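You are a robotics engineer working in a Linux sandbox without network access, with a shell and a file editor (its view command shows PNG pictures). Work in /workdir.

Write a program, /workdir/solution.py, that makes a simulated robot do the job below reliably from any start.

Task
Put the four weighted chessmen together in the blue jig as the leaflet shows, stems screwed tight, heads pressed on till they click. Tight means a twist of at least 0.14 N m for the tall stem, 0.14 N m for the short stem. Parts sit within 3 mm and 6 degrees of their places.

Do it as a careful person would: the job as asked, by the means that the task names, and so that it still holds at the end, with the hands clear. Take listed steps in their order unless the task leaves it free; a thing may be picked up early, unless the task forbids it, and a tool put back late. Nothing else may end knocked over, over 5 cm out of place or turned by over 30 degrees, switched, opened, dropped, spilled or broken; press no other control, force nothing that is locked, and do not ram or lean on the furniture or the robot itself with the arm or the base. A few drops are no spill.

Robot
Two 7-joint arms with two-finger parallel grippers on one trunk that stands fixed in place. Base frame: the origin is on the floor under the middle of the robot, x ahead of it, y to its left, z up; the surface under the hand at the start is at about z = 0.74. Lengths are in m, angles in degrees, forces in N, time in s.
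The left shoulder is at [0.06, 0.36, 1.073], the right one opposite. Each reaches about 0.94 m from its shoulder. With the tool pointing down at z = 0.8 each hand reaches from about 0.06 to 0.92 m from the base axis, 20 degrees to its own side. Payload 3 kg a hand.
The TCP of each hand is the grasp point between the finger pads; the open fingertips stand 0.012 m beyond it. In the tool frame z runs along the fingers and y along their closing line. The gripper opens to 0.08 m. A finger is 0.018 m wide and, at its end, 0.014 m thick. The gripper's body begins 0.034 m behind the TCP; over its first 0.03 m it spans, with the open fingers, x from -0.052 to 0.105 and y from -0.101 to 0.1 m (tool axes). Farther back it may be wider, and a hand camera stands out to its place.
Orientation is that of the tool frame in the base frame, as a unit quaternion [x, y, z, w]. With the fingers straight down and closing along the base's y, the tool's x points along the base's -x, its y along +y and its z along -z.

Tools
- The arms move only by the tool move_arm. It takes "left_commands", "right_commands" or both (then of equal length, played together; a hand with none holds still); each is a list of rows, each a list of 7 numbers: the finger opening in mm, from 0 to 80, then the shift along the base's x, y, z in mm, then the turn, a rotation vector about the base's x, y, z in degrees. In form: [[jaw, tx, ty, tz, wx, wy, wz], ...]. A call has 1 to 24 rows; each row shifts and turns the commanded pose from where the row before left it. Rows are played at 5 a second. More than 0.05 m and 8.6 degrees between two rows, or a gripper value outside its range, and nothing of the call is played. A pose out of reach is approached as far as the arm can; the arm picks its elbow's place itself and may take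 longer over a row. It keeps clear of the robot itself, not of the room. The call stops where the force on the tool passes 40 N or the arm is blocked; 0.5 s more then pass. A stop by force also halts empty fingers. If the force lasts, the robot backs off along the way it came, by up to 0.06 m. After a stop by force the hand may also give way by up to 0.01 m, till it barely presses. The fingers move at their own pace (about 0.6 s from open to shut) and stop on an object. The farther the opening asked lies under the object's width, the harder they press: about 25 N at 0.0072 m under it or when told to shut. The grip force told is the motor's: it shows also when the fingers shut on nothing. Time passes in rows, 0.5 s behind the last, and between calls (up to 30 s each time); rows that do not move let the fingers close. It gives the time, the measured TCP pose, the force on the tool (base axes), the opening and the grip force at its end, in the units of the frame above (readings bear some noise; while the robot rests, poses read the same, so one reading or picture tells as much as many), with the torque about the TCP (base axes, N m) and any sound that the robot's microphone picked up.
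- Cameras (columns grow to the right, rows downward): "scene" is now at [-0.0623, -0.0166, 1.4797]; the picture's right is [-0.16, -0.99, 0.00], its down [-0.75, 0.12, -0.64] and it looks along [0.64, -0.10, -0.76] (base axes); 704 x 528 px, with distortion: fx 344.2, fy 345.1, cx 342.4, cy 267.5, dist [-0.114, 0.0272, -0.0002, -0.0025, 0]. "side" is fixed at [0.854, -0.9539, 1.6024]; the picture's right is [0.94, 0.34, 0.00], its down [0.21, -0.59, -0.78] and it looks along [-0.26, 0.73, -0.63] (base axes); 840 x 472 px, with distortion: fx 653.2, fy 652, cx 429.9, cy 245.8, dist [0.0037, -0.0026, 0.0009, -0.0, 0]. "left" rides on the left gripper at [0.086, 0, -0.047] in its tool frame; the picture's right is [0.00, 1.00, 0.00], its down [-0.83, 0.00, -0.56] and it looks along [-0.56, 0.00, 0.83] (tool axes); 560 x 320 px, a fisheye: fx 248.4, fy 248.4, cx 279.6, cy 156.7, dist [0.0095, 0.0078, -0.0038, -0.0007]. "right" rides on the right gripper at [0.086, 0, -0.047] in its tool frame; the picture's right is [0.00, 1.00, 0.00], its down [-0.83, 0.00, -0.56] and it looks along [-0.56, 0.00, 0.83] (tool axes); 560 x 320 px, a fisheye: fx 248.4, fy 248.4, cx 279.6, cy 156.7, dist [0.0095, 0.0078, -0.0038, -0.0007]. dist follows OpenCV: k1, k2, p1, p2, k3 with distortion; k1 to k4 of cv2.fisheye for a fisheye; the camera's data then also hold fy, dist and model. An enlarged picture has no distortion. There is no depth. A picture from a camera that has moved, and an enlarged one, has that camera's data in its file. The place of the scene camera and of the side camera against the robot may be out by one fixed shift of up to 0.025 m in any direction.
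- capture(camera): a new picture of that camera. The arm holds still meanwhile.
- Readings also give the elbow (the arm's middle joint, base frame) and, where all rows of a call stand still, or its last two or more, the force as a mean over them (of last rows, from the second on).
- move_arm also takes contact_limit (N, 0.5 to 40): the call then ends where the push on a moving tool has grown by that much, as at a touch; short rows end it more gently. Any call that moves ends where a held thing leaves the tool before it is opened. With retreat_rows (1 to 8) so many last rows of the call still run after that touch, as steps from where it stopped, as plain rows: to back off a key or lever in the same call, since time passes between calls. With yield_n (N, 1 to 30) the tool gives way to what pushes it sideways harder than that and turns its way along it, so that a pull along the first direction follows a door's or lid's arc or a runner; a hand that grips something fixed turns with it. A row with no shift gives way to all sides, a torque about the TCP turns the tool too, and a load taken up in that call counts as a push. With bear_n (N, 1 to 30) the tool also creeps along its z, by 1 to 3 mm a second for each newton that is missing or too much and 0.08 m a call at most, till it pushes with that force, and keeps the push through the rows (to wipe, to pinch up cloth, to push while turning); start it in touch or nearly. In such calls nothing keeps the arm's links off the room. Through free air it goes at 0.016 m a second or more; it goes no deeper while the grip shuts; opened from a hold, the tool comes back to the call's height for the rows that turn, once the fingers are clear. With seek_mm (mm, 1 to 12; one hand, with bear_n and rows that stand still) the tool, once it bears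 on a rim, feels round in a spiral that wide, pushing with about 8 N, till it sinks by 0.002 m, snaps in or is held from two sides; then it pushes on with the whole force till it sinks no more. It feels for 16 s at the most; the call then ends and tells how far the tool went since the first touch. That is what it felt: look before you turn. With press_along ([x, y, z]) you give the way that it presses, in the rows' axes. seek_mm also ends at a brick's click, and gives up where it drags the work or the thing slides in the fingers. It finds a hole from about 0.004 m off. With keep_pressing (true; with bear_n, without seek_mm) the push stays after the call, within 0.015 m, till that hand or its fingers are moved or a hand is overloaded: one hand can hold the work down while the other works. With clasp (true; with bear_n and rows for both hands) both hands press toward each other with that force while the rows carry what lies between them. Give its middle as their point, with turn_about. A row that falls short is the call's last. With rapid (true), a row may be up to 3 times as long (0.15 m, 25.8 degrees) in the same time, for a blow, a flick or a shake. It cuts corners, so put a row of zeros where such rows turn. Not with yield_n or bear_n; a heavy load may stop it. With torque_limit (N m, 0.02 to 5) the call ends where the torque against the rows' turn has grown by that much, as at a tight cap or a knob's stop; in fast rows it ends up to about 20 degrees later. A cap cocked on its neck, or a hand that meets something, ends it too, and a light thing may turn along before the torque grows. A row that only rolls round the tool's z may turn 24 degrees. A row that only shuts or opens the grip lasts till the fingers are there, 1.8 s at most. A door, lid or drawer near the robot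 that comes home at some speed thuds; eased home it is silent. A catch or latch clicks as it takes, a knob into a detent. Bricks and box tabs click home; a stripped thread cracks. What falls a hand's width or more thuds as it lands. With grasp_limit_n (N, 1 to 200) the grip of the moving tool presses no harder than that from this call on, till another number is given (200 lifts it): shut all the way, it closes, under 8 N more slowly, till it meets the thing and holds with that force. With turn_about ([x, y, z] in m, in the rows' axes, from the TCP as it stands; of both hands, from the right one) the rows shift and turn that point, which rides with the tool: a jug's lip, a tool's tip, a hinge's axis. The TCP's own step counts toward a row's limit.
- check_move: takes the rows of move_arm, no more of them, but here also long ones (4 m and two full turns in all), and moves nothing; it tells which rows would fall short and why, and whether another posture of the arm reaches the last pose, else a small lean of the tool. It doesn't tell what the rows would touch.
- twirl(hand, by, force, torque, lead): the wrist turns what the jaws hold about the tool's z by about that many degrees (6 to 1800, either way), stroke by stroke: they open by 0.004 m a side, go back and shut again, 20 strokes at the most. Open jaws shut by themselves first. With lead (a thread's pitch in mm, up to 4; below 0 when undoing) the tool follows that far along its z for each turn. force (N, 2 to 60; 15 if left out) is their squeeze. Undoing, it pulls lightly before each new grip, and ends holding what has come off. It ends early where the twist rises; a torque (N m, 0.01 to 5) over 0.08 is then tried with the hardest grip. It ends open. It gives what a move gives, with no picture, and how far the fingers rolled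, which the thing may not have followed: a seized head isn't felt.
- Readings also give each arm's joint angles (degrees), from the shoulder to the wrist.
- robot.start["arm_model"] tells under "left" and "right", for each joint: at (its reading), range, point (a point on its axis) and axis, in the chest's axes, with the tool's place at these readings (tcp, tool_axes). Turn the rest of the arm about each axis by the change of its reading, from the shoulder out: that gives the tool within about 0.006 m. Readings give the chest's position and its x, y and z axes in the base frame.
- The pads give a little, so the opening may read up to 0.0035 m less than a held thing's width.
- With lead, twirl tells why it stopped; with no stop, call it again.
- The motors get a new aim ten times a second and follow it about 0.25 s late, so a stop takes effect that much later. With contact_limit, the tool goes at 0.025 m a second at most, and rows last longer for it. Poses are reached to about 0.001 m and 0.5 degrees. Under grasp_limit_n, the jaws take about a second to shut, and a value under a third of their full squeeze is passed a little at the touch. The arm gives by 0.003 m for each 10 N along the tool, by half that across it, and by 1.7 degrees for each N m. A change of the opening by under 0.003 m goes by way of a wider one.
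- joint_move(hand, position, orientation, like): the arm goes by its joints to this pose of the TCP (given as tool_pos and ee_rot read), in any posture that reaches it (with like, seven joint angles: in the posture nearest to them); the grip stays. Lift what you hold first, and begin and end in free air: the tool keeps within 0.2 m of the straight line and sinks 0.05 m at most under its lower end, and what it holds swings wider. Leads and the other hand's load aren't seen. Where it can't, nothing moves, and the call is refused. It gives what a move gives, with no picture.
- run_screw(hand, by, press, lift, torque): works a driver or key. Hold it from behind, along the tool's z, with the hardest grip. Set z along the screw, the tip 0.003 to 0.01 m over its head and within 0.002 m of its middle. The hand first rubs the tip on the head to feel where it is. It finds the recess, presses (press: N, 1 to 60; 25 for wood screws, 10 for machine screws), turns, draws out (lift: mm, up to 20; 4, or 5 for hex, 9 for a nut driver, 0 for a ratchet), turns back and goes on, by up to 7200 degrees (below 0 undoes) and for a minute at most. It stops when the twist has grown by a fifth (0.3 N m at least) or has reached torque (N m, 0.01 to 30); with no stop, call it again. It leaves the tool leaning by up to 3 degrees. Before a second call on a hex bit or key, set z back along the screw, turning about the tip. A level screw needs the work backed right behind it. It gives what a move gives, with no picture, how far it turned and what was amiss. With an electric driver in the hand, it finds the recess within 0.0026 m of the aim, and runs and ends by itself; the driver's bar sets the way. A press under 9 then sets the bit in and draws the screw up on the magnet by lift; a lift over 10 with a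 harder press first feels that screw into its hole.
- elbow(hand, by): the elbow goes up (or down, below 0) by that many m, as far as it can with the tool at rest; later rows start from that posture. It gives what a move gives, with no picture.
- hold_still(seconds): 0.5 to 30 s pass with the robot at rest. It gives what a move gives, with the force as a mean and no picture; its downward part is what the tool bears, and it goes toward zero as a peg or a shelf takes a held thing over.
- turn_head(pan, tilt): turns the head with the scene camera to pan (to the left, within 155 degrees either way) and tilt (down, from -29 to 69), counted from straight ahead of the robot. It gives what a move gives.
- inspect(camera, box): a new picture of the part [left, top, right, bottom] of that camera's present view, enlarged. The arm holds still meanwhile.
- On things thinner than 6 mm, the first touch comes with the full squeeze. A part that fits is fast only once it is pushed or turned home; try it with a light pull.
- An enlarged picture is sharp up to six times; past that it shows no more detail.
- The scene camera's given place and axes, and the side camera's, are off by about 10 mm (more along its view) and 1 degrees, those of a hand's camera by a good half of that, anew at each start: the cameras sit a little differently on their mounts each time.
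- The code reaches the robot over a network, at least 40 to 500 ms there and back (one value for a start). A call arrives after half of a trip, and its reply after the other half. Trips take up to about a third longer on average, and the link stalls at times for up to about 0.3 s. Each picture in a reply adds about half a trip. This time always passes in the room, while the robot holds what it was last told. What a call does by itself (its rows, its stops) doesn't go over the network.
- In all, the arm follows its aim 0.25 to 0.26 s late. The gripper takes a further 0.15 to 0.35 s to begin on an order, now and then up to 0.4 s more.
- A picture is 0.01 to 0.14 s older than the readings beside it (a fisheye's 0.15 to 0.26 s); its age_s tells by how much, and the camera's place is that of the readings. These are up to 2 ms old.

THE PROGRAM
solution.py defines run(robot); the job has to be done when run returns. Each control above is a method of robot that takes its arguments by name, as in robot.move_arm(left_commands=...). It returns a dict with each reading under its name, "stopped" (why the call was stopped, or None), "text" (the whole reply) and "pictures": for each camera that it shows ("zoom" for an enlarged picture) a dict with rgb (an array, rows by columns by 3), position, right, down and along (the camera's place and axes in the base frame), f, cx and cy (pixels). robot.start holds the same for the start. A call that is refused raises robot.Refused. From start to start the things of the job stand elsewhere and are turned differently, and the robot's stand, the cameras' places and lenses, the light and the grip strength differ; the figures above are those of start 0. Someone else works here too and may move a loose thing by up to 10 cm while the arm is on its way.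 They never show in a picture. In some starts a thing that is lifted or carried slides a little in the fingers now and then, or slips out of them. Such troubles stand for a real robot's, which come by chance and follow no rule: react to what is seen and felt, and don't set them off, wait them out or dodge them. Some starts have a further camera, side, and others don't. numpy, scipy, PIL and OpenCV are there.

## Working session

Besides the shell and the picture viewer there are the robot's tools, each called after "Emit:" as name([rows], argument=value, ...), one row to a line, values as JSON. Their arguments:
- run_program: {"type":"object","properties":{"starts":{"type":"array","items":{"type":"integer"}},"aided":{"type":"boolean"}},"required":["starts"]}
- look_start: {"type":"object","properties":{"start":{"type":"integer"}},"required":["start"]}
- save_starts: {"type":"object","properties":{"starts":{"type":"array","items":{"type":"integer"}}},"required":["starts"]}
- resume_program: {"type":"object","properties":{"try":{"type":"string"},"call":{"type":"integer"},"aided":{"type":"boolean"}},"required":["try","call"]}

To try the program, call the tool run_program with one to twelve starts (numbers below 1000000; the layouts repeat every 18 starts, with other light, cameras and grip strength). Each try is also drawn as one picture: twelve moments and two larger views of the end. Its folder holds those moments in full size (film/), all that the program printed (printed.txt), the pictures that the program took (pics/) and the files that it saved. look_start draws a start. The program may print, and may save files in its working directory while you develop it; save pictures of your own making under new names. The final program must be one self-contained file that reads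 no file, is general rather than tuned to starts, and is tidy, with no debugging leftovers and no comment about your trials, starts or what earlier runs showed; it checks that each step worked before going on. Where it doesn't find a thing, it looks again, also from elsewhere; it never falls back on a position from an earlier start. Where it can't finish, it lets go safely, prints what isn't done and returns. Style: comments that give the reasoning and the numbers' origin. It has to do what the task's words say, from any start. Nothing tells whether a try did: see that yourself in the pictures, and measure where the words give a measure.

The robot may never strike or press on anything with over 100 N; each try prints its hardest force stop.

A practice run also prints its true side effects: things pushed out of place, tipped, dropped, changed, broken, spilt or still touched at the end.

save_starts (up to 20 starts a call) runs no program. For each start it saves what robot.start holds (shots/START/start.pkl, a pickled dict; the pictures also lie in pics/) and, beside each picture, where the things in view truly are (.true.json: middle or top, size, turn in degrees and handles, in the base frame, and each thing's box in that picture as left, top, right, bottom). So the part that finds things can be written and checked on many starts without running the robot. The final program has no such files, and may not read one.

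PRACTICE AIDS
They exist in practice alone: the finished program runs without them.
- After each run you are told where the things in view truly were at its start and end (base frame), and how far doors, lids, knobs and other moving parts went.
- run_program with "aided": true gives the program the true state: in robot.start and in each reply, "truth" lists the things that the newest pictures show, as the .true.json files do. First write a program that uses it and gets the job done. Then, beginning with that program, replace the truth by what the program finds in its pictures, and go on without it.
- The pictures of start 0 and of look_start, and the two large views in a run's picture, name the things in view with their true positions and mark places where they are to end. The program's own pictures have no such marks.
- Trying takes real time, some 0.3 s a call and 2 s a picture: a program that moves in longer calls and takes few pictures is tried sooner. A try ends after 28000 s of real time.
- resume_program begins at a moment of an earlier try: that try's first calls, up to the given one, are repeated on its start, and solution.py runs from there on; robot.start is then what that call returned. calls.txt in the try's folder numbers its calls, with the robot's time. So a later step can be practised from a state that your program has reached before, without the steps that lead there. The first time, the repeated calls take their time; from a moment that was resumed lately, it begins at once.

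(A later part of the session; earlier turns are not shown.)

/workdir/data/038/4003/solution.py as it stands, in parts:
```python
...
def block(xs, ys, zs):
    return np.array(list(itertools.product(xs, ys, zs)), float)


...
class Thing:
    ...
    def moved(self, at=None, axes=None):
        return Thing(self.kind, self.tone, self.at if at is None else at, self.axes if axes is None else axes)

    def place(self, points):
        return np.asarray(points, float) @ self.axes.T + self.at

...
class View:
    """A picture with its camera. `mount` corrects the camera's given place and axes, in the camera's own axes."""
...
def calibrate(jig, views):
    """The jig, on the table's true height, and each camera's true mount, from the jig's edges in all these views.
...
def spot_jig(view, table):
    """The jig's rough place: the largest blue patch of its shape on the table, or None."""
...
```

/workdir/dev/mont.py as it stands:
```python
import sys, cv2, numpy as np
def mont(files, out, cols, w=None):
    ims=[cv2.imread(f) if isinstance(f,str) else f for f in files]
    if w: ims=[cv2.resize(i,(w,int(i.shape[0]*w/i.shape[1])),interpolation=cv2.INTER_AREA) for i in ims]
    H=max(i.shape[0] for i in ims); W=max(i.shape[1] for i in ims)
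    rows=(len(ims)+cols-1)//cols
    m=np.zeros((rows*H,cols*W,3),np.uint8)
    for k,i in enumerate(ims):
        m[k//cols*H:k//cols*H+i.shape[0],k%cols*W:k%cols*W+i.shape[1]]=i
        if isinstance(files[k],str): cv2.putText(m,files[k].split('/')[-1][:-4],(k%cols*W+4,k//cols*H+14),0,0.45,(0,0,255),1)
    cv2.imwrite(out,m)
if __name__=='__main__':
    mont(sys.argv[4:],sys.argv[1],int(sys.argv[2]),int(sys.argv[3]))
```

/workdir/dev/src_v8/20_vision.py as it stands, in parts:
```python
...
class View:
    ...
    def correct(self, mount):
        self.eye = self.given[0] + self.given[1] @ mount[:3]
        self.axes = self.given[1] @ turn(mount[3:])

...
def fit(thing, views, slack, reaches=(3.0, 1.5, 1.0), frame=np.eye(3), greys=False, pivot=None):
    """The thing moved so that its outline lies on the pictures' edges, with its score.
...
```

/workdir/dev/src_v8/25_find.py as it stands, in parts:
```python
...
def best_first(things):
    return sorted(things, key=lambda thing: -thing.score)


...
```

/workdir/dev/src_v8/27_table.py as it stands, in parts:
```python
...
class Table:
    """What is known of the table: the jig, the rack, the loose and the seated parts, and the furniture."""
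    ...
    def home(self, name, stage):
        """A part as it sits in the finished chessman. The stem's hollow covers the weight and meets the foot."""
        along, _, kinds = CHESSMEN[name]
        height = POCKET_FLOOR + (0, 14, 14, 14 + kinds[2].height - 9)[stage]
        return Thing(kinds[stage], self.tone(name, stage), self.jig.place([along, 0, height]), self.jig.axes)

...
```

View /workdir/runs/038_start4008/film.png

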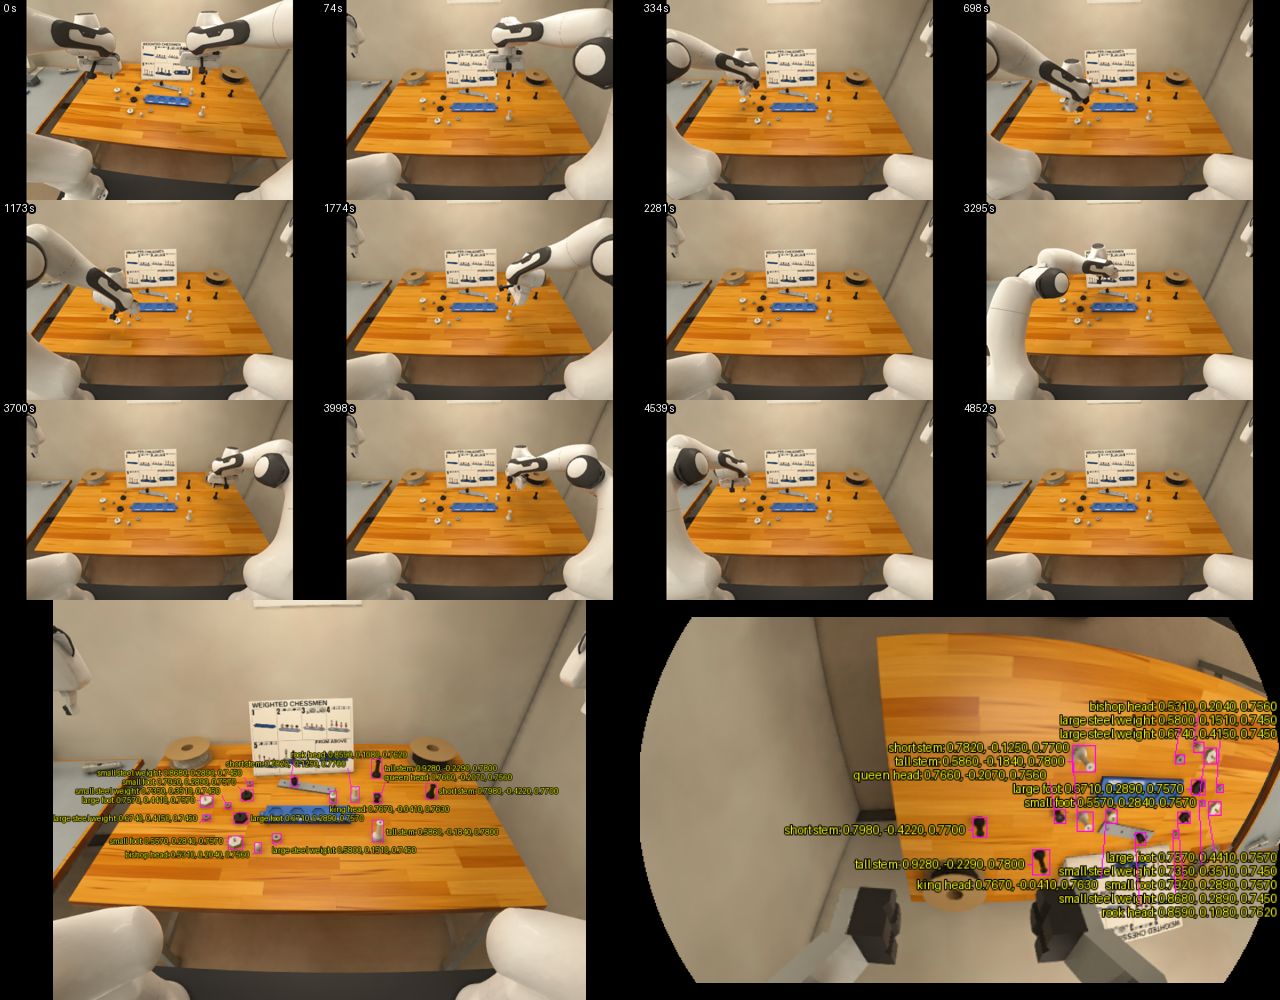

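```bash
cd /workdir; cat dev/src/20_vision.py
```

```text
# ---------------------------------------------------------------------------------------------------------
# Seeing: outlines of the known shapes are laid on the edges in the pictures.

class View:
    """A picture with its camera. `mount` corrects the camera's given place and axes, in the camera's own axes."""

    def __init__(self, picture, camera, mount):
        self.lens, self.camera = picture, camera
        self.size = np.array(picture['rgb'].shape[1::-1])
        u, _, vt = np.linalg.svd([picture['right'], picture['down'], picture['along']])
        self.given = np.array(picture['position']) * 1000, (u @ vt).T
        self.correct(mount)

    def correct(self, mount):
        self.eye = self.given[0] + self.given[1] @ mount[:3]
        self.axes = self.given[1] @ turn(mount[3:])

    def project(self, points):
        lens = self.lens
        seen = (points - self.eye) @ self.axes
        xy = seen[..., :2] / np.maximum(seen[..., 2:], 1e-3)
        r2 = (xy ** 2).sum(-1, keepdims=True)
        if lens.get('model') == 'fisheye':
            r = np.sqrt(r2) + 1e-9
            angle = np.arctan(r)
            xy = xy * angle * np.polyval([*lens['dist'][::-1], 1], angle ** 2) / r
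        elif lens.get('model'):
            k1, k2, p1, p2, k3 = lens['dist']
            xy = (xy * np.polyval([k3, k2, k1, 1], r2) + 2 * xy * (xy @ [p2, p1])[..., None] + r2 * [p2, p1])
        return xy * [lens['f'], lens.get('fy', lens['f'])] + [lens['cx'], lens['cy']]

    def sharpness(self, point):
        """Pixels for each mm at that point."""
        return self.lens['f'] / length(point - self.eye)

    def usable(self, columns, rows):
        inside = (columns >= 0) & (rows >= 0) & (columns <= self.size[0] - 1) & (rows <= self.size[1] - 1)
        if self.lens.get('model') != 'fisheye':
            return inside
        # The fingers fill the bottom of a hand's picture, and the lens leaves its corners black.
        right, down = (columns - self.lens['cx']) / self.lens['f'], (rows - self.lens['cy']) / self.lens['f']
        return inside & (down < 0.27) & (np.hypot(right, down) < 1.0)

    def shows(self, point, margin=0.0):
        around = margin * np.array([[1, 0, 0], [-1, 0, 0], [0, 1, 0], [0, -1, 0]])
        return self.usable(*self.project(point + around).T).all()

    @functools.lru_cache(maxsize=8)
    def layers(self):
        """Each tone has a measure that rises from a thing of that tone to the wood or the jig around it."""
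        rgb = cv2.GaussianBlur(self.lens['rgb'].astype(np.float32), (0, 0), 0.6)
        rgb[~self.usable(*np.ogrid[:self.size[1], :self.size[0]][::-1])] = np.nan
        red, green, blue = cv2.split(rgb)
        high, low = np.maximum(np.maximum(red, green), blue), np.minimum(np.minimum(red, green), blue)
        return {'black': high, 'white': high - 1.35 * low, 'steel': high - low, 'blue': red - blue,
                'pocket': 3 * blue, 'warmth': (red - blue) / (red + blue + 20)}

    def wood(self):
        """The table's warmth and brightness in this picture; it is the warmest large thing in any of them."""
        warmth, light = self.layers()['warmth'][::3, ::3], self.layers()['black'][::3, ::3]
        table = warmth > 0.35
        return (np.median(warmth[table]), np.median(light[table])) if table.mean() > 0.03 else (0.6, 190.0)

    def lookup(self, name, pixels):
        flat = np.clip(pixels, -9, 9999).astype(np.float32).reshape(-1, pixels.shape[-2], 2)
        values = cv2.remap(self.layers()[name], flat, None, cv2.INTER_LINEAR, borderValue=np.nan)
        return values.reshape(pixels.shape[:-1])

    def sample(self, name, points):
        return self.lookup(name, self.project(points))

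    def contrast(self, tone, inside, outside, greys):
        """The rise from pixels inside a thing of that tone to pixels outside it. With `greys`, the thing may be
        seen against the rack or another part, where any step in brightness counts."""
        rise = self.lookup(tone, outside) - self.lookup(tone, inside)
        if greys:
            light = self.lookup('black', outside)
            grey = self.lookup('steel', outside) < 0.4 * light + 10
            rise = np.maximum(rise, 2 * grey * abs(light - self.lookup('black', inside)))
        return rise


# The hand cameras' place and line of sight in the tool frame, from the robot's description.
CAMERA_PLACE, CAMERA_ALONG = np.array([86.0, 0, -47]), np.array([-0.56, 0, 0.83])


class Cameras:
    def __init__(self, robot):
        self.robot = robot
        self.mounts = {camera: np.zeros(6) for camera in ('scene', 'left', 'right')}

    def capture(self, camera):
        return self.view(self.robot.capture(camera=camera), camera, camera)

    def enlarge(self, whole, points):
        """An enlarged picture of the part of the present view that holds these points."""
        pixels = whole.project(points)
        low = np.clip(pixels.min(0), 0, whole.size - 40)
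        high = np.clip(pixels.max(0), low + 40, whole.size)
        return self.view(self.robot.inspect(camera=whole.camera, box=[*map(float, low), *map(float, high)]),
                         'zoom', whole.camera)

    def view(self, reply, name, camera):
        dev_picture(reply, name, camera)  # DEV
        return View(reply['pictures'][name], camera, self.mounts[camera])


def outline(pieces, eye, spacing):
    """Points on the outline of a union of convex pieces as seen from `eye`, and the outward normals there."""
    middle = np.vstack(pieces).mean(0)
    distance = length(middle - eye)
    axes = about_z(bearing(middle - eye)) @ turn([0, math.degrees(math.acos((middle - eye)[2] / distance)), 0])

    def flatten(points):
        seen = (points - eye) @ axes
        return seen[:, :2] / seen[:, 2:] * distance

    hulls, points, tangents = [], [], []
    for piece in pieces:
        flat = flatten(piece).astype(np.float32)
        loop = cv2.convexHull(flat, returnPoints=False)[:, 0]
        hulls.append(flat[loop])
        loop = np.append(loop, loop[0])
        run = np.append(0, np.hypot(*(flat[loop[1:]] - flat[loop[:-1]]).T).cumsum())
        marks = np.arange(spacing / 2, run[-1], spacing)
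        side = np.searchsorted(run, marks) - 1
        edge = piece[loop[side + 1]] - piece[loop[side]]
        points.append(piece[loop[side]] + edge * ((marks - run[side]) / (run[side + 1] - run[side]))[:, None])
        tangents.append(edge)
    points = np.vstack(points)
    normals = unit(np.cross(np.vstack(tangents), points - eye))
    if len(pieces) > 1:
        # A point is on the union's outline if half a mm farther out no piece covers the view.
        low = np.vstack(hulls).min(0) - 2
        cover = np.zeros(((np.vstack(hulls).max(0) - low + 2) * 5).astype(int)[::-1], np.uint8)
        for hull in hulls:
            cv2.fillConvexPoly(cover, np.rint((hull - low) * 5).astype(np.int32), 1)
        column, row = np.rint((flatten(points + 0.5 * normals) - low) * 5).astype(int).T
        free = cover[row, column] == 0
        points, normals = points[free], normals[free]
    return points, normals


def rim_outline(weight, eye):
    """On its edge a weight mirrors the table in its faces; then it is the rim that shows, between its two edges."""
    rim = lathe((weight.kind.radius, 0), (weight.kind.radius, weight.kind.height), sides=72)
    points, outward, axis = weight.place(rim), unit(rim * [1, 1, 0]) @ weight.axes.T, weight.axes[:, 2]
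    normals = unit(np.cross(np.cross(axis, outward), points - eye))
    normals *= np.sign(normals @ axis * (rim[:, 2] - weight.kind.middle))[:, None]
    facing = (outward * unit(eye - points)).sum(1)
    seen = facing > 0.3 * facing.max()
    return points[seen], normals[seen]


def outline_of(thing, view, spacing=None):
    if thing.kind.role == 'weight' and 60 < thing.tilt < 120:
        return rim_outline(thing, view.eye)
    spacing = spacing or max(0.8, 2.0 / view.sharpness(thing.at), thing.kind.radius / 40)
    return outline([thing.place(piece) for piece in thing.kind.shown], view.eye, spacing)


def find_edges(view, tone, points, normals, reach, greys=False):
    """For each outline point, how far out (mm) the contrast is strongest, and a weight from 0 to 1 for that.

    Points outside the picture get the weight NaN."""
    pixel = 1 / view.sharpness(points.mean(0))
    step = max(pixel / 2, reach / 24)
    span = max(1, round(max(pixel, 0.25) / step))
    count = math.ceil(max(reach, 1.5 * pixel) / step)
    offsets = np.arange(-count - span, count + span + 1) * step
    start = view.project(points)
    pixels = start[:, None] + (view.project(points + normals) - start)[:, None] * offsets[:, None]
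    rise = view.contrast(tone, pixels[:, :-2 * span], pixels[:, 2 * span:], greys)
    unseen = np.isnan(rise).any(1)
    rise[unseen] = 0
    best = (rise * (1 - 0.4 * np.linspace(-1, 1, rise.shape[1]) ** 2))[:, 1:-1].argmax(1) + 1
    before, peak, after = (rise[np.arange(len(best)), best + k] for k in (-1, 0, 1))
    fraction = np.clip((after - before) / (2 * np.maximum(2 * peak - before - after, 1e-3)), -1, 1)
    if tone == 'black':
        # In a black part's own shadow all steps are smaller by as much as the light is.
        light = view.lookup('black', pixels[np.arange(len(best)), best + 2 * span])
        peak = peak * np.clip(view.wood[1] / (np.nan_to_num(light) + 1), 1, 3)
    weight = np.clip((peak - 8) / 25, 0, 1)
    return offsets[best + span] + fraction * step, np.where(unseen, np.nan, weight)


def solve_robustly(rows, misses, weights, noise, prior_rows, prior_misses):
    """Least squares in which edges that belong to something else lose their say."""
    change = np.zeros(rows.shape[1])
    for widen in (3.0, 2.0, 1.3, 1.0, 1.0):
        say = weights / (1 + ((rows @ change - misses) / (noise * widen)) ** 2) ** 2 / noise ** 2
        normal = (rows * say[:, None]).T
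        change = np.linalg.solve(normal @ rows + prior_rows.T @ prior_rows,
                                 normal @ misses + prior_rows.T @ prior_misses)
    return change


def motion_rows(points, normals, pivot):
    """How far each outline point moves along its normal for a shift (mm) and a turn (degrees) about `pivot`."""
    return np.c_[normals, np.radians(np.cross(points - pivot, normals))]


def fit(thing, views, slack, reaches=(3.0, 1.5, 1.0), frame=np.eye(3), greys=False, pivot=None):
    """The thing moved so that its outline lies on the pictures' edges, with its score.

    `slack` is how far it may be expected to shift (mm) and turn (degrees) along the axes of `frame`. It turns
    about its middle unless a pivot is given."""
    views = [view for view in views if view.shows(thing.centre)]
    fitted, total, pivot = thing.moved(), np.zeros(6), thing.local(thing.centre if pivot is None else pivot)
    if not views:
        return fitted
    prior = np.kron(np.eye(2), frame.T) / np.array(slack)[:, None]
    for reach in reaches:
        found = []
        for view in views:
            points, normals = outline_of(fitted, view)
            misses, weights = find_edges(view, thing.tone, points, normals, reach, greys)
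            noise = math.hypot(0.12, 0.4 / view.sharpness(thing.at), reach / 6)
            found.append(np.c_[motion_rows(points, normals, fitted.place(pivot)), misses, weights, 0 * misses + noise])
        found = np.vstack(found)
        found = found[~np.isnan(found[:, 7])]
        if len(found) < 10:
            return thing.moved()
        rows, (misses, weights, noise) = found[:, :6], found[:, 6:].T
        # Neighbouring points share their errors, so they count for a quarter each.
        change = solve_robustly(rows, misses, weights / 4, noise, prior, -prior @ total)
        total += change
        pivot_at, fitted.axes = fitted.place(pivot) + change[:3], turn(change[3:]) @ fitted.axes
        fitted.at = pivot_at - fitted.axes @ pivot
        fitted.score = float(np.mean(weights * np.exp(-((rows @ change - misses) / (noise + 0.3)) ** 2)))
    return fitted


def read_turn(head, view):
    """The upright head turned so that its marks lie on the picture's edges, or None where they don't show."""
    yaws = np.arange(head.kind.period or 360)
    marks = head.kind.marks.reshape(-1, 2, 3) @ np.array([about_z(-yaw) for yaw in yaws])[:, None]
    points = marks[:, :, 0] + head.at
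    normals = unit(np.cross(marks[:, :, 1], points - view.eye))
    facing = (unit(marks[:, :, 0] * [1, 1, 0] + 3 * UP) * unit(view.eye - points)).sum(-1) > 0.15
    scores = np.zeros(len(yaws))
    # The head's own place is known to a few tenths, so the marks are also tried shifted by that much.
    for shift in block((-0.3, 0, 0.3), np.linspace(-0.9, 0.9, 7), [0]) @ view.axes.T:
        inside, outside = (np.array([view.sample(layer, points + shift + side * normals)
                                     for layer in ('black', 'pocket')]) for side in (-0.4, 0.4))
        step = (outside - inside) / (outside + inside + 10)
        # The slit is darker than the mitre in all colours, and hidden on its far side.
        step = step.min(0) * facing if head.kind is BISHOP else abs(step).max(0)
        scores = np.maximum(scores, np.nan_to_num(np.clip(6 * step, 0, 1)).mean(1))
    best = gaussian_filter1d(scores, 2, mode='wrap').argmax()
    DEV['marks'] = scores[best]  # DEV
    return head.moved(axes=about_z(yaws[best])) if scores[best] > 0.33 else None


def pocket_rims(jig, eye):
    points, normals = [], []
    for along, _, kinds in CHESSMEN.values():
        corners = jig.place(hexagon(kinds[0].grip_width + POCKET_PLAY, JIG.height) + [along, 0, 0])
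        for a, b in zip(corners, np.roll(corners, -1, 0)):
            points.append(a + (b - a) * np.linspace(0.15, 0.85, 6)[:, None])
            normals.append(unit(np.cross(b - a, eye - points[-1])))
    return np.vstack(points), np.vstack(normals)


def calibrate(jig, views):
    """The jig, on the table's true height, and each camera's true mount, from the jig's edges in all these views.

    A wrong mount moves the jig differently in views with different wrist turns, which tells the two apart.
    The unknowns are six for the jig, six for each camera, and three for the noise in each view's axes."""
    cameras = sorted({view.camera for view in views})
    views = [view for view in views if any(view.shows(jig.place([x, 0, 0])) for x in (-114, 0, 114))]
    doubt = np.r_[50, 50, 1.5, 0.01, 0.01, 10, np.tile([12, 12, 12, 1, 1, 1], len(cameras)), [0.04] * 3 * len(views)]
    total = np.zeros(len(doubt))
    columns = [np.r_[6 + 6 * cameras.index(view.camera) + np.arange(6), 6 + 6 * len(cameras) + 3 * i + np.arange(3)]
               for i, view in enumerate(views)]
    for reach in (40, 25, 12, 6, 3, 1.5, 1, 1):
        found = []
        for view, own in zip(views, columns):
            view.correct(total[own[:6]] + np.r_[0, 0, 0, total[own[6:]]])
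            points, normals = outline_of(jig, view)
            edges = [('blue', points, normals)]
            if reach <= 3:
                # Shadow and reflection blur the lower edges, so the fine rounds take the top face alone.
                top = jig.local(points)[:, 2] > JIG.height - 0.1
                edges = [('blue', points[top], normals[top]), ('pocket', *pocket_rims(jig, view.eye))]
            for layer, points, normals in edges:
                misses, weights = find_edges(view, layer, points, normals, reach)
                rows = np.zeros((len(points), len(total)))
                rows[:, :6] = motion_rows(points, normals, jig.at)
                camera_rows = -motion_rows(points, normals, view.eye) @ np.kron(np.eye(2), view.axes)
                rows[:, own] = np.c_[camera_rows, camera_rows[:, 3:]]
                noise = math.hypot(0.07, 0.3 / view.sharpness(jig.at), reach / 10)
                found.append(np.c_[rows, misses, weights, 0 * misses + noise][~np.isnan(weights)])
        found = np.vstack(found)
        rows, (misses, weights, noise) = found[:, :-3], found[:, -3:].T
        change = solve_robustly(rows, misses, weights / 4, noise, np.diag(1 / doubt), -total / doubt)
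        total += change
        jig = jig.moved(jig.at + change[:3], about_z(change[5]) @ jig.axes)
        jig.score = float(np.mean(weights * (abs(rows @ change - misses) < 2.5 * noise)))
    return jig, dict(zip(cameras, total[6:6 + 6 * len(cameras)].reshape(-1, 6)))


# The table in cells of 2 mm, and those of them that a leaning hand can reach.
CELL = 2.0
GRID = np.stack(np.meshgrid(np.arange(240, 1100, CELL), np.arange(-720, 720, CELL), [0.0], indexing='ij'), -1)[:, :, 0]
REACHED = ((np.hypot(GRID[..., 0] - 60, abs(GRID[..., 1]) - 360) < 960) & (GRID[..., 0] > 270)
           & (abs(GRID[..., 1]) < 690)).astype(np.uint8)


def disc(width):
    return cv2.getStructuringElement(cv2.MORPH_ELLIPSE, (int(width / CELL) | 1,) * 2)


def cell_of(points):
    cells = np.clip(np.rint((points[..., :2] - GRID[0, 0, :2]) / CELL), 0, np.array(GRID.shape[:2]) - 1).astype(int)
    return cells[..., 0], cells[..., 1]


def spot_jig(view, table):
    """The jig's rough place: the largest blue patch of its shape on the table, or None."""
    blue = (view.sample('warmth', GRID + UP * (table + JIG.height)) < -0.25).astype(np.uint8)
    patches = cv2.findContours(cv2.morphologyEx(blue, cv2.MORPH_CLOSE, disc(14)), cv2.RETR_EXTERNAL,
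                               cv2.CHAIN_APPROX_SIMPLE)[0]
    for patch in sorted(patches, key=cv2.contourArea, reverse=True)[:1]:
        middle, (a, b), angle = cv2.minAreaRect(GRID[patch[:, 0, 1], patch[:, 0, 0], :2].astype(np.float32))
        if 270 < max(a, b) < 390 and 60 < min(a, b) < 125:
            # The labels face the robot, which puts the king on its left.
            return Thing(JIG, 'blue', [*middle, table], about_z((angle if a > b else angle + 90) % 180))
    return None
```

```bash
cd /workdir; cat data/038/4008/pics/022_left.json | tr -d ' \n' | cut -c1-600; echo; cat > dev/c2.py <<'E'
import sys, glob, json, os, cv2, numpy as np, importlib.util, time
np.set_printoptions(precision=2, suppress=True, linewidth=200)
spec=importlib.util.spec_from_file_location('S', os.environ.get('SOL','/workdir/solution.py')); S=importlib.util.module_from_spec(spec); spec.loader.exec_module(S)
def load(f, cam):
    p=json.load(open(f[:-4]+'.json')); p['rgb']=cv2.imread(f)[...,::-1].copy()
    return S.View(p, cam, np.zeros(6))
def first_views(d):
    fs=sorted(glob.glob(d+'/pics/*.png'), key=lambda f:int(os.path.basename(f).split('_')[0]))
    fs=[f for f in fs if not os.path.basename(f).startswith('000')]
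    over=load(fs[0],'scene'); views=[load(f,'scene') for f in fs[1:9]]
    for f,g in zip(fs[9:],fs[10:]):
        cam=f[:-4].split('_')[-1]
        if cam not in('left','right') or g.endswith('zoom.png'): break
        views.append(load(f,cam))
    return over, views
if __name__=='__main__':
    over,views=first_views(sys.argv[1])
    rough=S.spot_jig(over,740.); print(len(views), rough.at, rough.yaw)
    for shift in sorted(S.block((0,35,-35),(0,35,-35),[0]), key=S.length):
        t=time.time(); jig,m=S.calibrate(rough.moved(rough.place(shift)),views)
        print(shift, jig.at, round(jig.yaw,2), round(jig.score,3), m, round(time.time()-t,1), flush=True)
E
OMP_NUM_THREADS=1 python3 dev/c2.py data/038/4008
```

```text
{"position":[0.5703,0.1248,1.119],"right":[-0.0033,1.0,-0.0003],"down":[0.9454,0.0033,0.3258],"along":[0.3258,0.0008,-0.9454],"f":248.4,"cx":279.6,"cy":156.7,"fy":248.4,"dist":[0.0095,0.0078,-0.0038,-0.0007],"model":"fisheye","age_s":0.206}

34 [713.  15. 740.] 90.0
[0. 0. 0.] [693.43  30.27 740.19] 89.91 0.378 {'left': array([ 2.84, -2.13, -0.19, -0.35,  0.28, -0.42]), 'right': array([-2.78,  9.59, 17.07,  0.41,  0.45,  0.11]), 'scene': array([  8.72,  15.53, -11.35,  -0.18,  -1.18,   0.  ])} 1.6
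[ 0. 35.  0.] [693.42  30.26 740.18] 89.9 0.375 {'left': array([ 2.87, -2.13, -0.19, -0.35,  0.28, -0.42]), 'right': array([-2.78,  9.57, 17.05,  0.4 ,  0.45,  0.11]), 'scene': array([  8.76,  15.74, -11.31,  -0.17,  -1.18,   0.01])} 1.8
[  0. -35.   0.] [750.92  11.45 740.13] 88.82 0.121 {'left': array([ 3.78, -1.1 ,  3.17, -0.  ,  0.03, -0.43]), 'right': array([ 1.58, -3.35,  9.81,  1.36,  0.02,  0.95]), 'scene': array([ 12.95, -20.55,  30.86,  -0.07,  -0.36,   0.73])} 1.3
[35.  0.  0.] [693.49  49.85 740.3 ] 89.88 0.903 {'left': array([ 2.69, -1.65,  0.02, -0.27,  0.34, -0.41]), 'right': array([-2.27,  9.38, 16.77,  0.37,  0.35,  0.11]), 'scene': array([ -1.9 ,  11.  , -17.15,  -0.41,  -0.56,   0.  ])} 1.3
[-35.   0.   0.] [693.36  -4.57 740.39] 89.9 0.303 {'left': array([ 2.46, -2.14, -0.36, -0.37,  0.39, -0.4 ]), 'right': array([-2.51,  9.59, 16.87,  0.38,  0.38,  0.09]), 'scene': array([ 1.  ,  7.62, -2.99, -0.6 ,  0.06, -0.03])} 1.4
[35. 35.  0.] [693.48  49.85 740.33] 89.88 0.898 {'left': array([ 2.68, -1.63, -0.02, -0.27,  0.35, -0.41]), 'right': array([-2.27,  9.4 , 16.74,  0.37,  0.35,  0.11]), 'scene': array([ -1.95,  10.83, -17.09,  -0.42,  -0.55,   0.  ])} 1.5
[ 35. -35.   0.] [751.96  49.34 740.4 ] 89.41 0.102 {'left': array([ 2.35, -1.43, -0.23, -0.15,  0.44, -0.64]), 'right': array([-7.8 , -9.12, 15.8 , -0.19,  0.95,  0.02]), 'scene': array([-1.99, -7.23,  2.91,  0.67, -0.3 ,  0.33])} 1.3
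[-35.  35.   0.] [693.35  -4.64 740.4 ] 89.9 0.303 {'left': array([ 2.29, -2.18, -0.41, -0.38,  0.44, -0.39]), 'right': array([-2.51,  9.58, 16.81,  0.38,  0.38,  0.09]), 'scene': array([ 0.97,  7.59, -2.89, -0.61,  0.06, -0.03])} 1.5
[-35. -35.   0.] [750.81   3.   739.28] 89.55 0.083 {'left': array([ 5.93, -5.99, -5.71, -0.6 , -0.2 , -0.69]), 'right': array([-5.04, -4.66, 12.02,  0.25, -0.13, -0.51]), 'scene': array([-2.25, -2.22,  4.98,  0.86, -0.41,  0.22])} 1.2
```

```bash
cd /workdir/data/038/4003/pics; python3 /workdir/dev/mont.py /tmp/k4003.png 3 560 750_zoom.png 774_zoom.png 790_zoom.png 795_zoom.png 809_zoom.png 822_zoom.png
```

```text
(no output)
```

View /tmp/k4003.png

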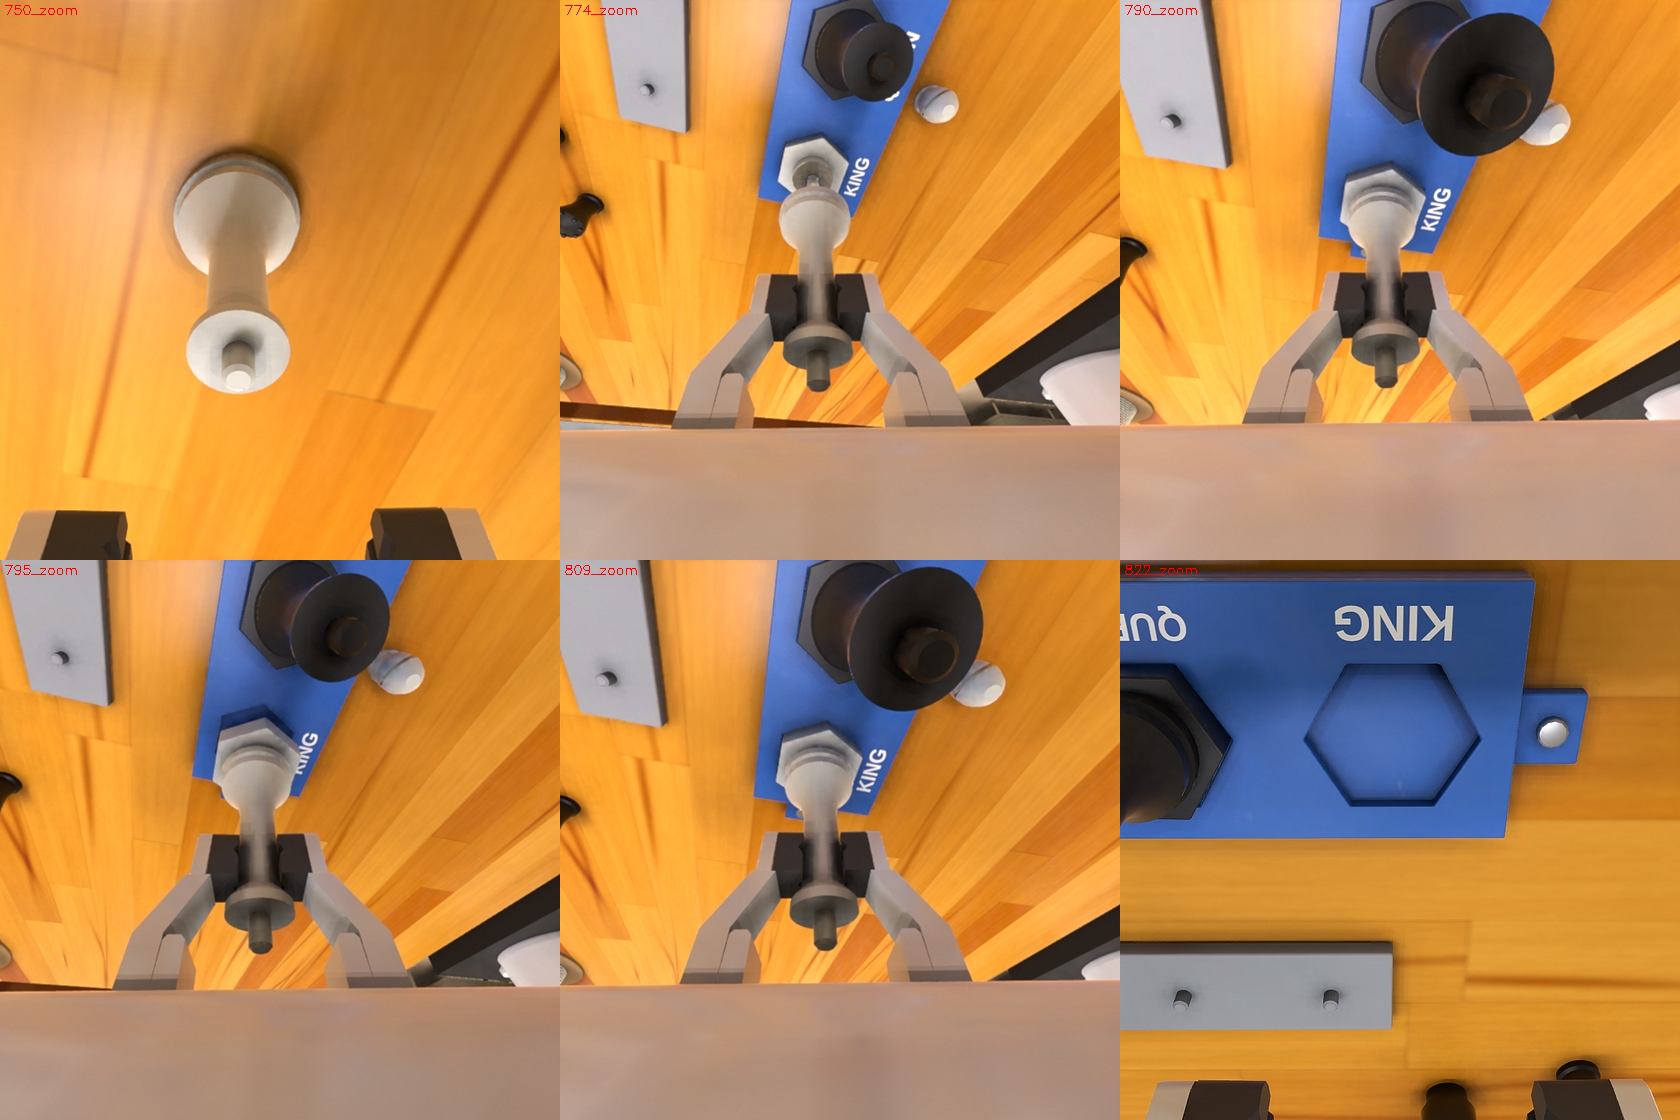

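```bash
cd /workdir; cat > dev/c3.py <<'E'
from c2 import *
over,views=first_views(sys.argv[1])
rough=S.spot_jig(over,740.)
for shift in sorted(S.block((0,35,-35),(0,35,-35),[0]), key=S.length):
    jig,m=S.calibrate(rough.moved(rough.place(shift)),views)
    if jig.score>0.65: break
print(jig.at,jig.yaw,jig.score,m)
T=S.Table(jig); name=sys.argv[2]
for n in sys.argv[3:]:
    f=f'{sys.argv[1]}/pics/{n}_zoom.png'; cam='left' if os.path.exists(f'{sys.argv[1]}/pics/{int(n)-1}_left.png') else 'right'
    v=load(f,cam); v.correct(m[cam]); w=load(f'{sys.argv[1]}/pics/{int(n)-1}_{cam}.png',cam)
    R=w.given[1]@np.array([[0,1,0],[-0.829,0,-0.559],[-0.559,0,0.829]]); tcp=w.given[0]-R@S.CAMERA_PLACE
    print(n,cam,'tcp-home',tcp-T.home(name,2).at, 'band',T.home(name,2).kind.band)
    for st in (0,2):
        h=T.home(name,st)
        best=S.best_first([S.fit(h.moved(h.at+S.UP*z),[v],[0.7,0.7,2,1,1,5 if st==0 else .1],greys=True) for z in range(0,50,3)])[0]
        print('   ',h, best.at-h.at, round(best.tilt,1), round(best.score,2))
E
cd dev; (OMP_NUM_THREADS=1 python3 c3.py ../data/038/4003 king 774 790 795 809 > /tmp/o1 2>&1 &  OMP_NUM_THREADS=1 python3 c3.py ../data/037/3008 rook 602 615 620 632 > /tmp/o2 2>&1; wait); cat /tmp/o1 /tmp/o2; cat src/27_table.py
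```

```text
[593.23  -0.23 740.99] 89.8233933038946 0.9261163449407541 {'left': array([-1.97,  0.54,  1.36,  0.14,  0.11,  0.3 ]), 'right': array([-1.06,  6.82, -0.01, -0.16,  0.2 ,  0.42]), 'scene': array([ 3.69,  4.75, 11.43,  0.26,  0.36,  0.14])}
774 right tcp-home [ -0.6   -0.79 110.19] band 51
    white large foot [-0.98  1.   -0.31] 0.1 0.67
    white tall stem [-1.51  0.89 50.86] 0.7 0.78
790 right tcp-home [-0.22 -1.5  65.15] band 51
    white large foot [-1.11  0.53 13.84] 0.5 0.56
    white tall stem [-1.07  1.15  5.6 ] 0.9 0.76
795 right tcp-home [-1.49 -0.85 84.92] band 51
    white large foot [-2.28  1.29 20.44] 0.1 0.68
    white tall stem [-2.47  1.34 25.84] 1.2 0.8
809 right tcp-home [-2.11 -1.54 65.26] band 51
    white large foot [-1.34  1.07  0.9 ] 0.2 0.58
    white tall stem [-1.74  0.91  6.26] 1.3 0.76
[644.96 -99.68 740.67] 90.13298637271956 0.89659500172821 {'left': array([-2.19,  4.56, -3.4 ,  0.66,  0.41, -0.29]), 'right': array([-0.82, -0.61,  3.22, -0.34,  0.29, -0.29]), 'scene': array([ 8.91, -6.02, 17.76, -0.46,  0.17,  0.03])}
602 right tcp-home [ 1.98  1.19 69.36] band 36.5
    black small foot [-0.01  0.38  3.34] 0.1 0.48
    black short stem [ 1.79  1.77 30.15] 0.8 0.75
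615 right tcp-home [-3.17 -3.19 47.23] band 36.5
    black small foot [-0.41  0.03  4.24] 0.3 0.52
    black short stem [-1.87 -0.69  6.18] 0.5 0.52
620 right tcp-home [ 2.05 -0.12 69.18] band 36.5
    black small foot [-0.35 -0.29  4.34] 0.3 0.46
    black short stem [ 2.24  2.   28.64] 2.4 0.7
632 right tcp-home [-1.41 -2.68 47.01] band 36.5
    black small foot [0.1  0.6  3.01] 0.1 0.52
    black short stem [-0.78 -0.56  5.47] 0.5 0.72


# The right shape in the right pose fits with 0.5 to 0.9 of its outline. A like shape, or the right one in a
# wrong pose, reaches 0.55, and anything else 0.35. So a fair fit counts only when all poses have been tried.
CLEAR_FIT, FAIR_FIT, POOR_FIT = 0.6, 0.43, 0.36


class Table:
    """What is known of the table: the jig, the rack, the loose and the seated parts, and the furniture."""

    def __init__(self, jig):
        self.jig, self.rack, self.loose, self.unknown = jig, None, [], []
        self.seated = {name: [] for name in CHESSMEN}
        self.built_over = self.taken = self.clutter = np.zeros(GRID.shape[:2], np.uint8)
        self.furniture = np.zeros((0, 3))

    @property
    def level(self):
        return self.jig.at[2]

    def tone(self, name, stage):
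        return 'steel' if CHESSMEN[name][2][stage].role == 'weight' else CHESSMEN[name][1]

    def home(self, name, stage):
        """A part as it sits in the finished chessman. The stem's hollow covers the weight and meets the foot."""
        along, _, kinds = CHESSMEN[name]
        height = POCKET_FLOOR + (0, 14, 14, 14 + kinds[2].height - 9)[stage]
        return Thing(kinds[stage], self.tone(name, stage), self.jig.place([along, 0, height]), self.jig.axes)

    def unseated(self):
        return [(kinds[stage], self.tone(name, stage)) for name, (_, _, kinds) in CHESSMEN.items()
                for stage in range(len(self.seated[name]), 4)]

    def missing(self):
        wanted = self.unseated()
        for thing in self.loose:
            if (thing.kind, thing.tone) in wanted:
                wanted.remove((thing.kind, thing.tone))
        return wanted

    def floor_at(self, spots):
        """The height that a part would rest on at each of these places."""
        spots = np.c_[np.atleast_2d(spots)[:, :2], np.zeros(len(np.atleast_2d(spots)))]
        height = np.zeros(len(spots))
        if self.rack:
            height[(abs(self.rack.local(spots)[:, :2]) < RACK_PLATE.max(0)[:2]).all(1)] = RACK_PLATE[:, 2].max()
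        local = self.jig.local(spots)[:, :2]
        height[((local > JIG.corners.min(0)[:2]) & (local < JIG.corners.max(0)[:2])).all(1)] = JIG.height
        for name, (along, _, kinds) in CHESSMEN.items():
            inside = np.hypot(local[:, 0] - along, local[:, 1]) < kinds[0].grip_width / 2
            height[inside] = POCKET_FLOOR + (14 if self.seated[name] else 0)
        return self.level + height

    def grounded(self, part):
        """Pictures tell a part's distance poorly; what it rests on tells it well, unless it is perched higher."""
        gap = part.skin[:, 2].min() - self.floor_at(part.centre)[0]
        return Thing(part.kind, part.tone, part.at - UP * gap * (abs(gap) < 3), part.axes, part.score)

    def among_greys(self, spot, within=20):
        """Whether a part at that place is seen against the rack or a seated part, not against wood or jig alone."""
        near = [self.rack] * bool(self.rack) + [stack[0] for stack in self.seated.values() if stack]
        return any(np.linalg.norm(thing.skin[:, :2] - spot[:2], axis=1).min() < within for thing in near)

    def map_furniture(self, views, overview):
        """Whatever is far wider than a part is furniture: the leaflet, the spools and the table's edges."""
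        taken = cv2.morphologyEx(not_bare(views, self.jig, 0), cv2.MORPH_CLOSE, disc(8))
        wide = cv2.morphologyEx(taken, cv2.MORPH_OPEN, disc(76))
        wide = cv2.morphologyEx(taken & cv2.dilate(wide, disc(40)), cv2.MORPH_OPEN, disc(32))
        behind = np.maximum.accumulate(wide * (GRID[..., 0] > self.jig.at[0] + 100), axis=0)
        self.built_over = wide | behind
        # The leaflet leans back by 25 to 30 degrees and is 290 high; the spools rise straight to 75.
        height = np.minimum(np.cumsum(behind, axis=0) * CELL / math.tan(math.radians(22)) + 5, 290) * behind
        on_table = GRID + UP * self.level
        paper = ((overview.sample('warmth', on_table) < 0.35 * overview.wood[0])
                 & (overview.sample('black', on_table) > 0.8 * overview.wood[1])).astype(np.uint8)
        paper = cv2.dilate(cv2.morphologyEx(paper, cv2.MORPH_OPEN, disc(12)), disc(50))
        height = cv2.dilate(np.maximum(height, 75 * behind * (1 - paper)), np.ones((1, 13)))
        lower = cv2.erode(height, np.ones((5, 5)))
        self.furniture = np.vstack([on_table[::2, ::2][((height >= z) & (lower < z + 6))[::2, ::2]] + UP * z
                                    for z in range(2, 285, 6)])

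    def find_rack(self, views):
        # Of what stands free on the table, only the rack is this long.
        bar = cv2.morphologyEx(self.taken, cv2.MORPH_OPEN, disc(24))
        count, labels, stats, _ = cv2.connectedComponentsWithStats(bar)
        found = []
        for label in range(1, count):
            centres = GRID[labels == label][::3] + UP * (self.level + RACK.middle)
            seeing = best_views(views, centres.mean(0))
            if stats[label, 2:4].max() * CELL > 150 and seeing:
                guess = max((best_place(RACK, ['steel'], axes, centres, seeing)[0]
                             for axes in RACK.upright_axes()), key=lambda thing: thing.score)
                found.append(fit(guess, seeing, [5, 5, 0.1, 0.01, 0.01, 5]))
        self.rack = max((rack for rack in found if rack.score > 0.35), key=lambda rack: rack.score, default=self.rack)

    def clear_of_parts(self, spots):
        skin = np.vstack([thing.skin for thing in self.parts()] + [np.zeros((1, 3))])
        return cKDTree(skin[:, :2]).query(spots)[0] > 5

    def stray_cells(self):
        """The cells that are neither bare nor covered by a known part."""
        cells = self.taken.copy()
        cells[self.taken > 0] = self.clear_of_parts(GRID[self.taken > 0][:, :2])
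        return cells

    def unexplained(self, width):
        """The stray patches at least that wide, while a part is missing."""
        cells = cv2.morphologyEx(self.stray_cells(), cv2.MORPH_OPEN, disc(width))
        return list(patches(cells)) if self.missing() else []

    def learn_clutter(self):
        """With all parts found, what else shows is no part: the rack, labels, screws, the furniture's fringes."""
        if not self.missing():
            self.clutter = self.clutter | cv2.dilate(self.stray_cells(), disc(8))

    def may_be(self, thing, least):
        """Whether a fit scores at least so much, is of a missing part, and lies where there is room for it."""
        return (thing.score > least and (thing.kind, thing.tone) in self.missing()
                and thing.skin[:, 2].min() > self.level - 4 and not any(map(thing.overlaps, self.parts())))

    def accept(self, found, least):
        for thing in best_first(found):
            if self.may_be(thing, least):
                self.loose.append(thing)

    def take_stock(self, views):
        """Finds the rack and the parts that plainly stand upright in these views of the whole table."""
        taken = (not_bare(views, self.jig, 9) | not_bare(views, self.jig, 20)) & ~cv2.dilate(self.built_over, disc(14))
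        self.taken = cv2.morphologyEx(taken, cv2.MORPH_CLOSE, disc(12)) & REACHED
        self.find_rack(views)
        found = [thing for spots in self.unexplained(6) for thing in search_flat(self, spots, views)]
        self.accept(found, CLEAR_FIT)
        return found

    def suspects(self, fits, near):
        """Where the missing parts may be, the likeliest place first: at a doubtful fit, in a patch that nothing
        explains, else among the seated parts or the clutter. `near` is where the hand was at work, and each
        place's doubt counts like twice that many mm from there."""
        places = [(thing.centre[:2], -1000 * thing.score) for thing in fits if self.may_be(thing, FAIR_FIT)]
        for width, doubt in ((14, 0), (6, 100)):
            for spots in self.unexplained(width):
                harmless = max(self.clutter[cell_of(spots)].mean(), 0.7 * self.among_greys(spots.mean(0), 3))
                places.append((spots.mean(0), doubt + 220 * harmless))
        places += [(stack[0].at[:2], 150) for stack in self.seated.values() if stack]
        return [spot for spot, _ in sorted(places, key=lambda place: place[1] + length(place[0] - near[:2]) / 2)]

    def examine(self, spot, views):
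        """Searches round a spot for the missing parts in any pose; returns the fits, also the doubtful ones."""
        spots = spot + block(np.arange(-40, 41, CELL), np.arange(-40, 41, CELL), [0])[:, :2]
        found = search_flat(self, spots, views)
        found += search_flat(self, spots[self.clear_of_parts(spots)], views, fallen=True)
        self.accept(found, CLEAR_FIT + 0.1)
        found += search_askew(self, spots.reshape(41, 41, 2)[::2, ::2].reshape(-1, 2), views)
        self.accept([thing for thing in found if abs(thing.centre[:2] - spot).max() < 45], FAIR_FIT)
        return found

    def relief(self):
        """The height in each cell of the grid of what a dropped part may come to rest on."""
        height = self.floor_at(GRID.reshape(-1, 3)).reshape(GRID.shape[:2])
        points = np.vstack([thing.skin for thing in self.parts()] + [self.jig.place(JIG_TABS) - 4 * UP])
        np.maximum.at(height, cell_of(points), points[:, 2])
        return cv2.erode(cv2.dilate(height, np.ones((2, 2))), np.ones((3, 3)))

    def parts(self):
        return self.loose + [thing for stack in self.seated.values() for thing in stack]

    def obstacles(self, without=()):
        # A patch that isn't explained may be a part as high as a tall stem.
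        unknown = [np.c_[patch, np.full(len(patch), self.level + TALL_STEM.height)] for patch in self.unknown]
        things = [thing.skin for thing in (self.jig, self.rack, *self.parts()) if thing and thing not in without]
        return np.vstack(things + unknown + [self.jig.place(JIG_TABS), self.furniture])
```

```bash
cd /workdir; cat dev/src/25_find.py; cd data/038/4008/pics; python3 /workdir/dev/mont.py /tmp/k4008.png 3 560 010_scene.png 016_zoom.png 017_zoom.png 022_left.png 025_left.png 074_right.png 123_zoom.png 142_zoom.png 157_zoom.png
```

```text
def not_bare(views, jig, height):
    """The grid's cells at that height where the views agree that they see neither wood nor jig."""
    seen, bare = np.zeros(GRID.shape[:2]), np.zeros(GRID.shape[:2])
    by_jig = (abs(jig.local(GRID)[..., :2]) < [210, 90]).all(-1)
    for view in views:
        pixels = view.project(GRID + UP * (jig.at[2] + height))
        warmth, light = view.lookup('warmth', pixels), view.lookup('black', pixels)
        seen += ~np.isnan(warmth)
        # Black parts mirror the wood's colour, but far darker.
        bare += (warmth > 0.6 * view.wood[0]) & (light > 0.5 * view.wood[1]) | (warmth < -0.25) & by_jig
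    return cv2.morphologyEx(((seen > 0) & (bare <= 0.2 * seen)).astype(np.uint8), cv2.MORPH_OPEN, disc(6))


def best_views(views, point, count=5):
    """The sharpest views of a point, each from a different place."""
    chosen = []
    for view in sorted(views, key=lambda v: (not v.shows(point, 40), -v.sharpness(point))):
        if len(chosen) < count and view.shows(point, 12) and all(length(view.eye - v.eye) > 5 for v in chosen):
            chosen.append(view)
    return chosen


def colours_inside(thing, views):
    """Warmth and brightness, as shares of the wood's, of points just inside the thing's outline."""
    colours = [np.zeros((0, 2))]
    for view in views:
        points, normals = outline_of(thing, view, 3.0)
        colours.append(np.c_[view.sample('warmth', points - 3 * normals),
                             view.sample('black', points - 3 * normals)] / view.wood)
    colours = np.vstack(colours)
    return colours[~np.isnan(colours).any(1)].T


def tone_fits(thing, views):
    """Black parts show 0.14 to 0.35 of the wood's brightness and white ones over 0.75; only black ones, which
    mirror the table, come near its warmth."""
    warmth, light = colours_inside(thing, views)
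    if len(light) == 0:
        return False
    if thing.tone == 'black':
        return np.median(light) < 0.5
    return -0.4 < np.median(warmth) < 0.65 and (thing.tone == 'steel' or np.median(light) > 0.5)


def has_gone(thing, view):
    """Whether the view shows bare wood where the thing should be. What hides it doesn't look like wood."""
    if not view.shows(thing.centre, 30):
        return False
    warmth, light = colours_inside(thing, [view])
    return len(light) > 5 and np.mean((warmth > 0.75) & (light > 0.6)) > 0.85


def best_place(kind, tones, axes, centres, views, greys=False, leeway=1.5):
    """For each tone, the thing at that of the centres where its outline meets the most contrast."""
    middle = centres.mean(0)
    thing = Thing(kind, None, middle - axes[:, 2] * kind.middle, axes)
    contrast = np.zeros((len(tones), len(centres)))
    for view in views:
        points, normals = outline_of(thing, view, max(3.0, kind.radius / 10))
        moved = (view.project(centres) - view.project(middle))[:, None]
        inside, outside = (view.project(points + side * normals) + moved for side in (-leeway, leeway))
        for i, tone in enumerate(tones):
            rise = np.nan_to_num(view.contrast(tone, inside, outside, greys))
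            contrast[i] += np.clip(rise / 60, 0, 1).mean(1) / len(views)
    return [Thing(kind, tone, thing.at + centres[row.argmax()] - middle, axes, row.max())
            for tone, row in zip(tones, contrast)]


def patches(cells):
    """The places of the cells in each connected patch; long patches come in pieces of 70 mm at most."""
    count, labels = cv2.connectedComponents(cells)
    for label in range(1, count):
        spots = GRID[labels == label][:, :2]
        size = np.ptp(spots, axis=0) + 1
        piece = (spots - spots.min(0)) // (size / np.ceil(size / 70))
        for index in np.unique(piece, axis=0):
            yield spots[(piece == index).all(1)]


def best_first(things):
    return sorted(things, key=lambda thing: -thing.score)


def search_flat(table, spots, views, fallen=False):
    """The best fits at these spots for the missing parts, standing or fallen over on level ground."""
    wanted, floors, guesses = table.missing(), table.floor_at(spots), []
    seeing = best_views(views, np.r_[spots.mean(0), floors.min() + 15])
    for kind in dict.fromkeys(kind for kind, _ in wanted) if seeing else ():
        tones = sorted({tone for k, tone in wanted if k is kind})
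        tried = [guess for axes in (kind.fallen_axes() if fallen else kind.upright_axes())
                 for guess in best_place(kind, tones, axes, np.c_[spots, floors + kind.rest_height(axes)],
                                         seeing[:4], greys=table.among_greys(spots.mean(0)))]
        for tone in tones:
            guesses += best_first(guess for guess in tried if guess.tone == tone)[:1 + fallen]
    guesses = [guess for guess in best_first(guesses) if guess.score > 0.3 and tone_fits(guess, seeing)]
    found = []
    for guess in guesses[:3]:
        slack = [3, 3, 1.5, 8, 8, 20] if fallen else [3, 3, 0.7, 0.3, 0.3, 20 if guess.kind.period else 0.1]
        found.append(table.grounded(fit(guess, seeing, slack, greys=table.among_greys(guess.centre))))
    return found


def search_askew(table, spots, views):
    """The best fits at these spots for the missing parts, turned any way and resting on whatever is there."""
    relief, found = table.relief(), []
    seeing = best_views(views, np.r_[spots.mean(0), table.level + 15])
    for kind, tone in dict.fromkeys(table.missing()) if seeing else ():
        skin, guesses = thin_out(kind.skin, 5) - UP * kind.middle, []
        for axes in kind.any_axes():
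            points = skin @ axes.T
            heights = (relief[cell_of(spots[:, None] + points[:, :2])] - points[:, 2]).max(1)
            guesses += best_place(kind, [tone], axes, np.c_[spots, heights], seeing[:3],
                                  greys=table.among_greys(spots.mean(0)), leeway=3)
        found += [fit(guess, seeing, [3, 3, 3, 10, 10, 15], (6, 4, 2.5, 1.5, 1), greys=table.among_greys(guess.centre))
                  for guess in best_first(guesses)[:12]]
    for thing in found:
        thing.score -= 0.04  # what the greater freedom alone gains over a part that rests on level ground
    return [table.grounded(thing) for thing in found if tone_fits(thing, seeing)]
```

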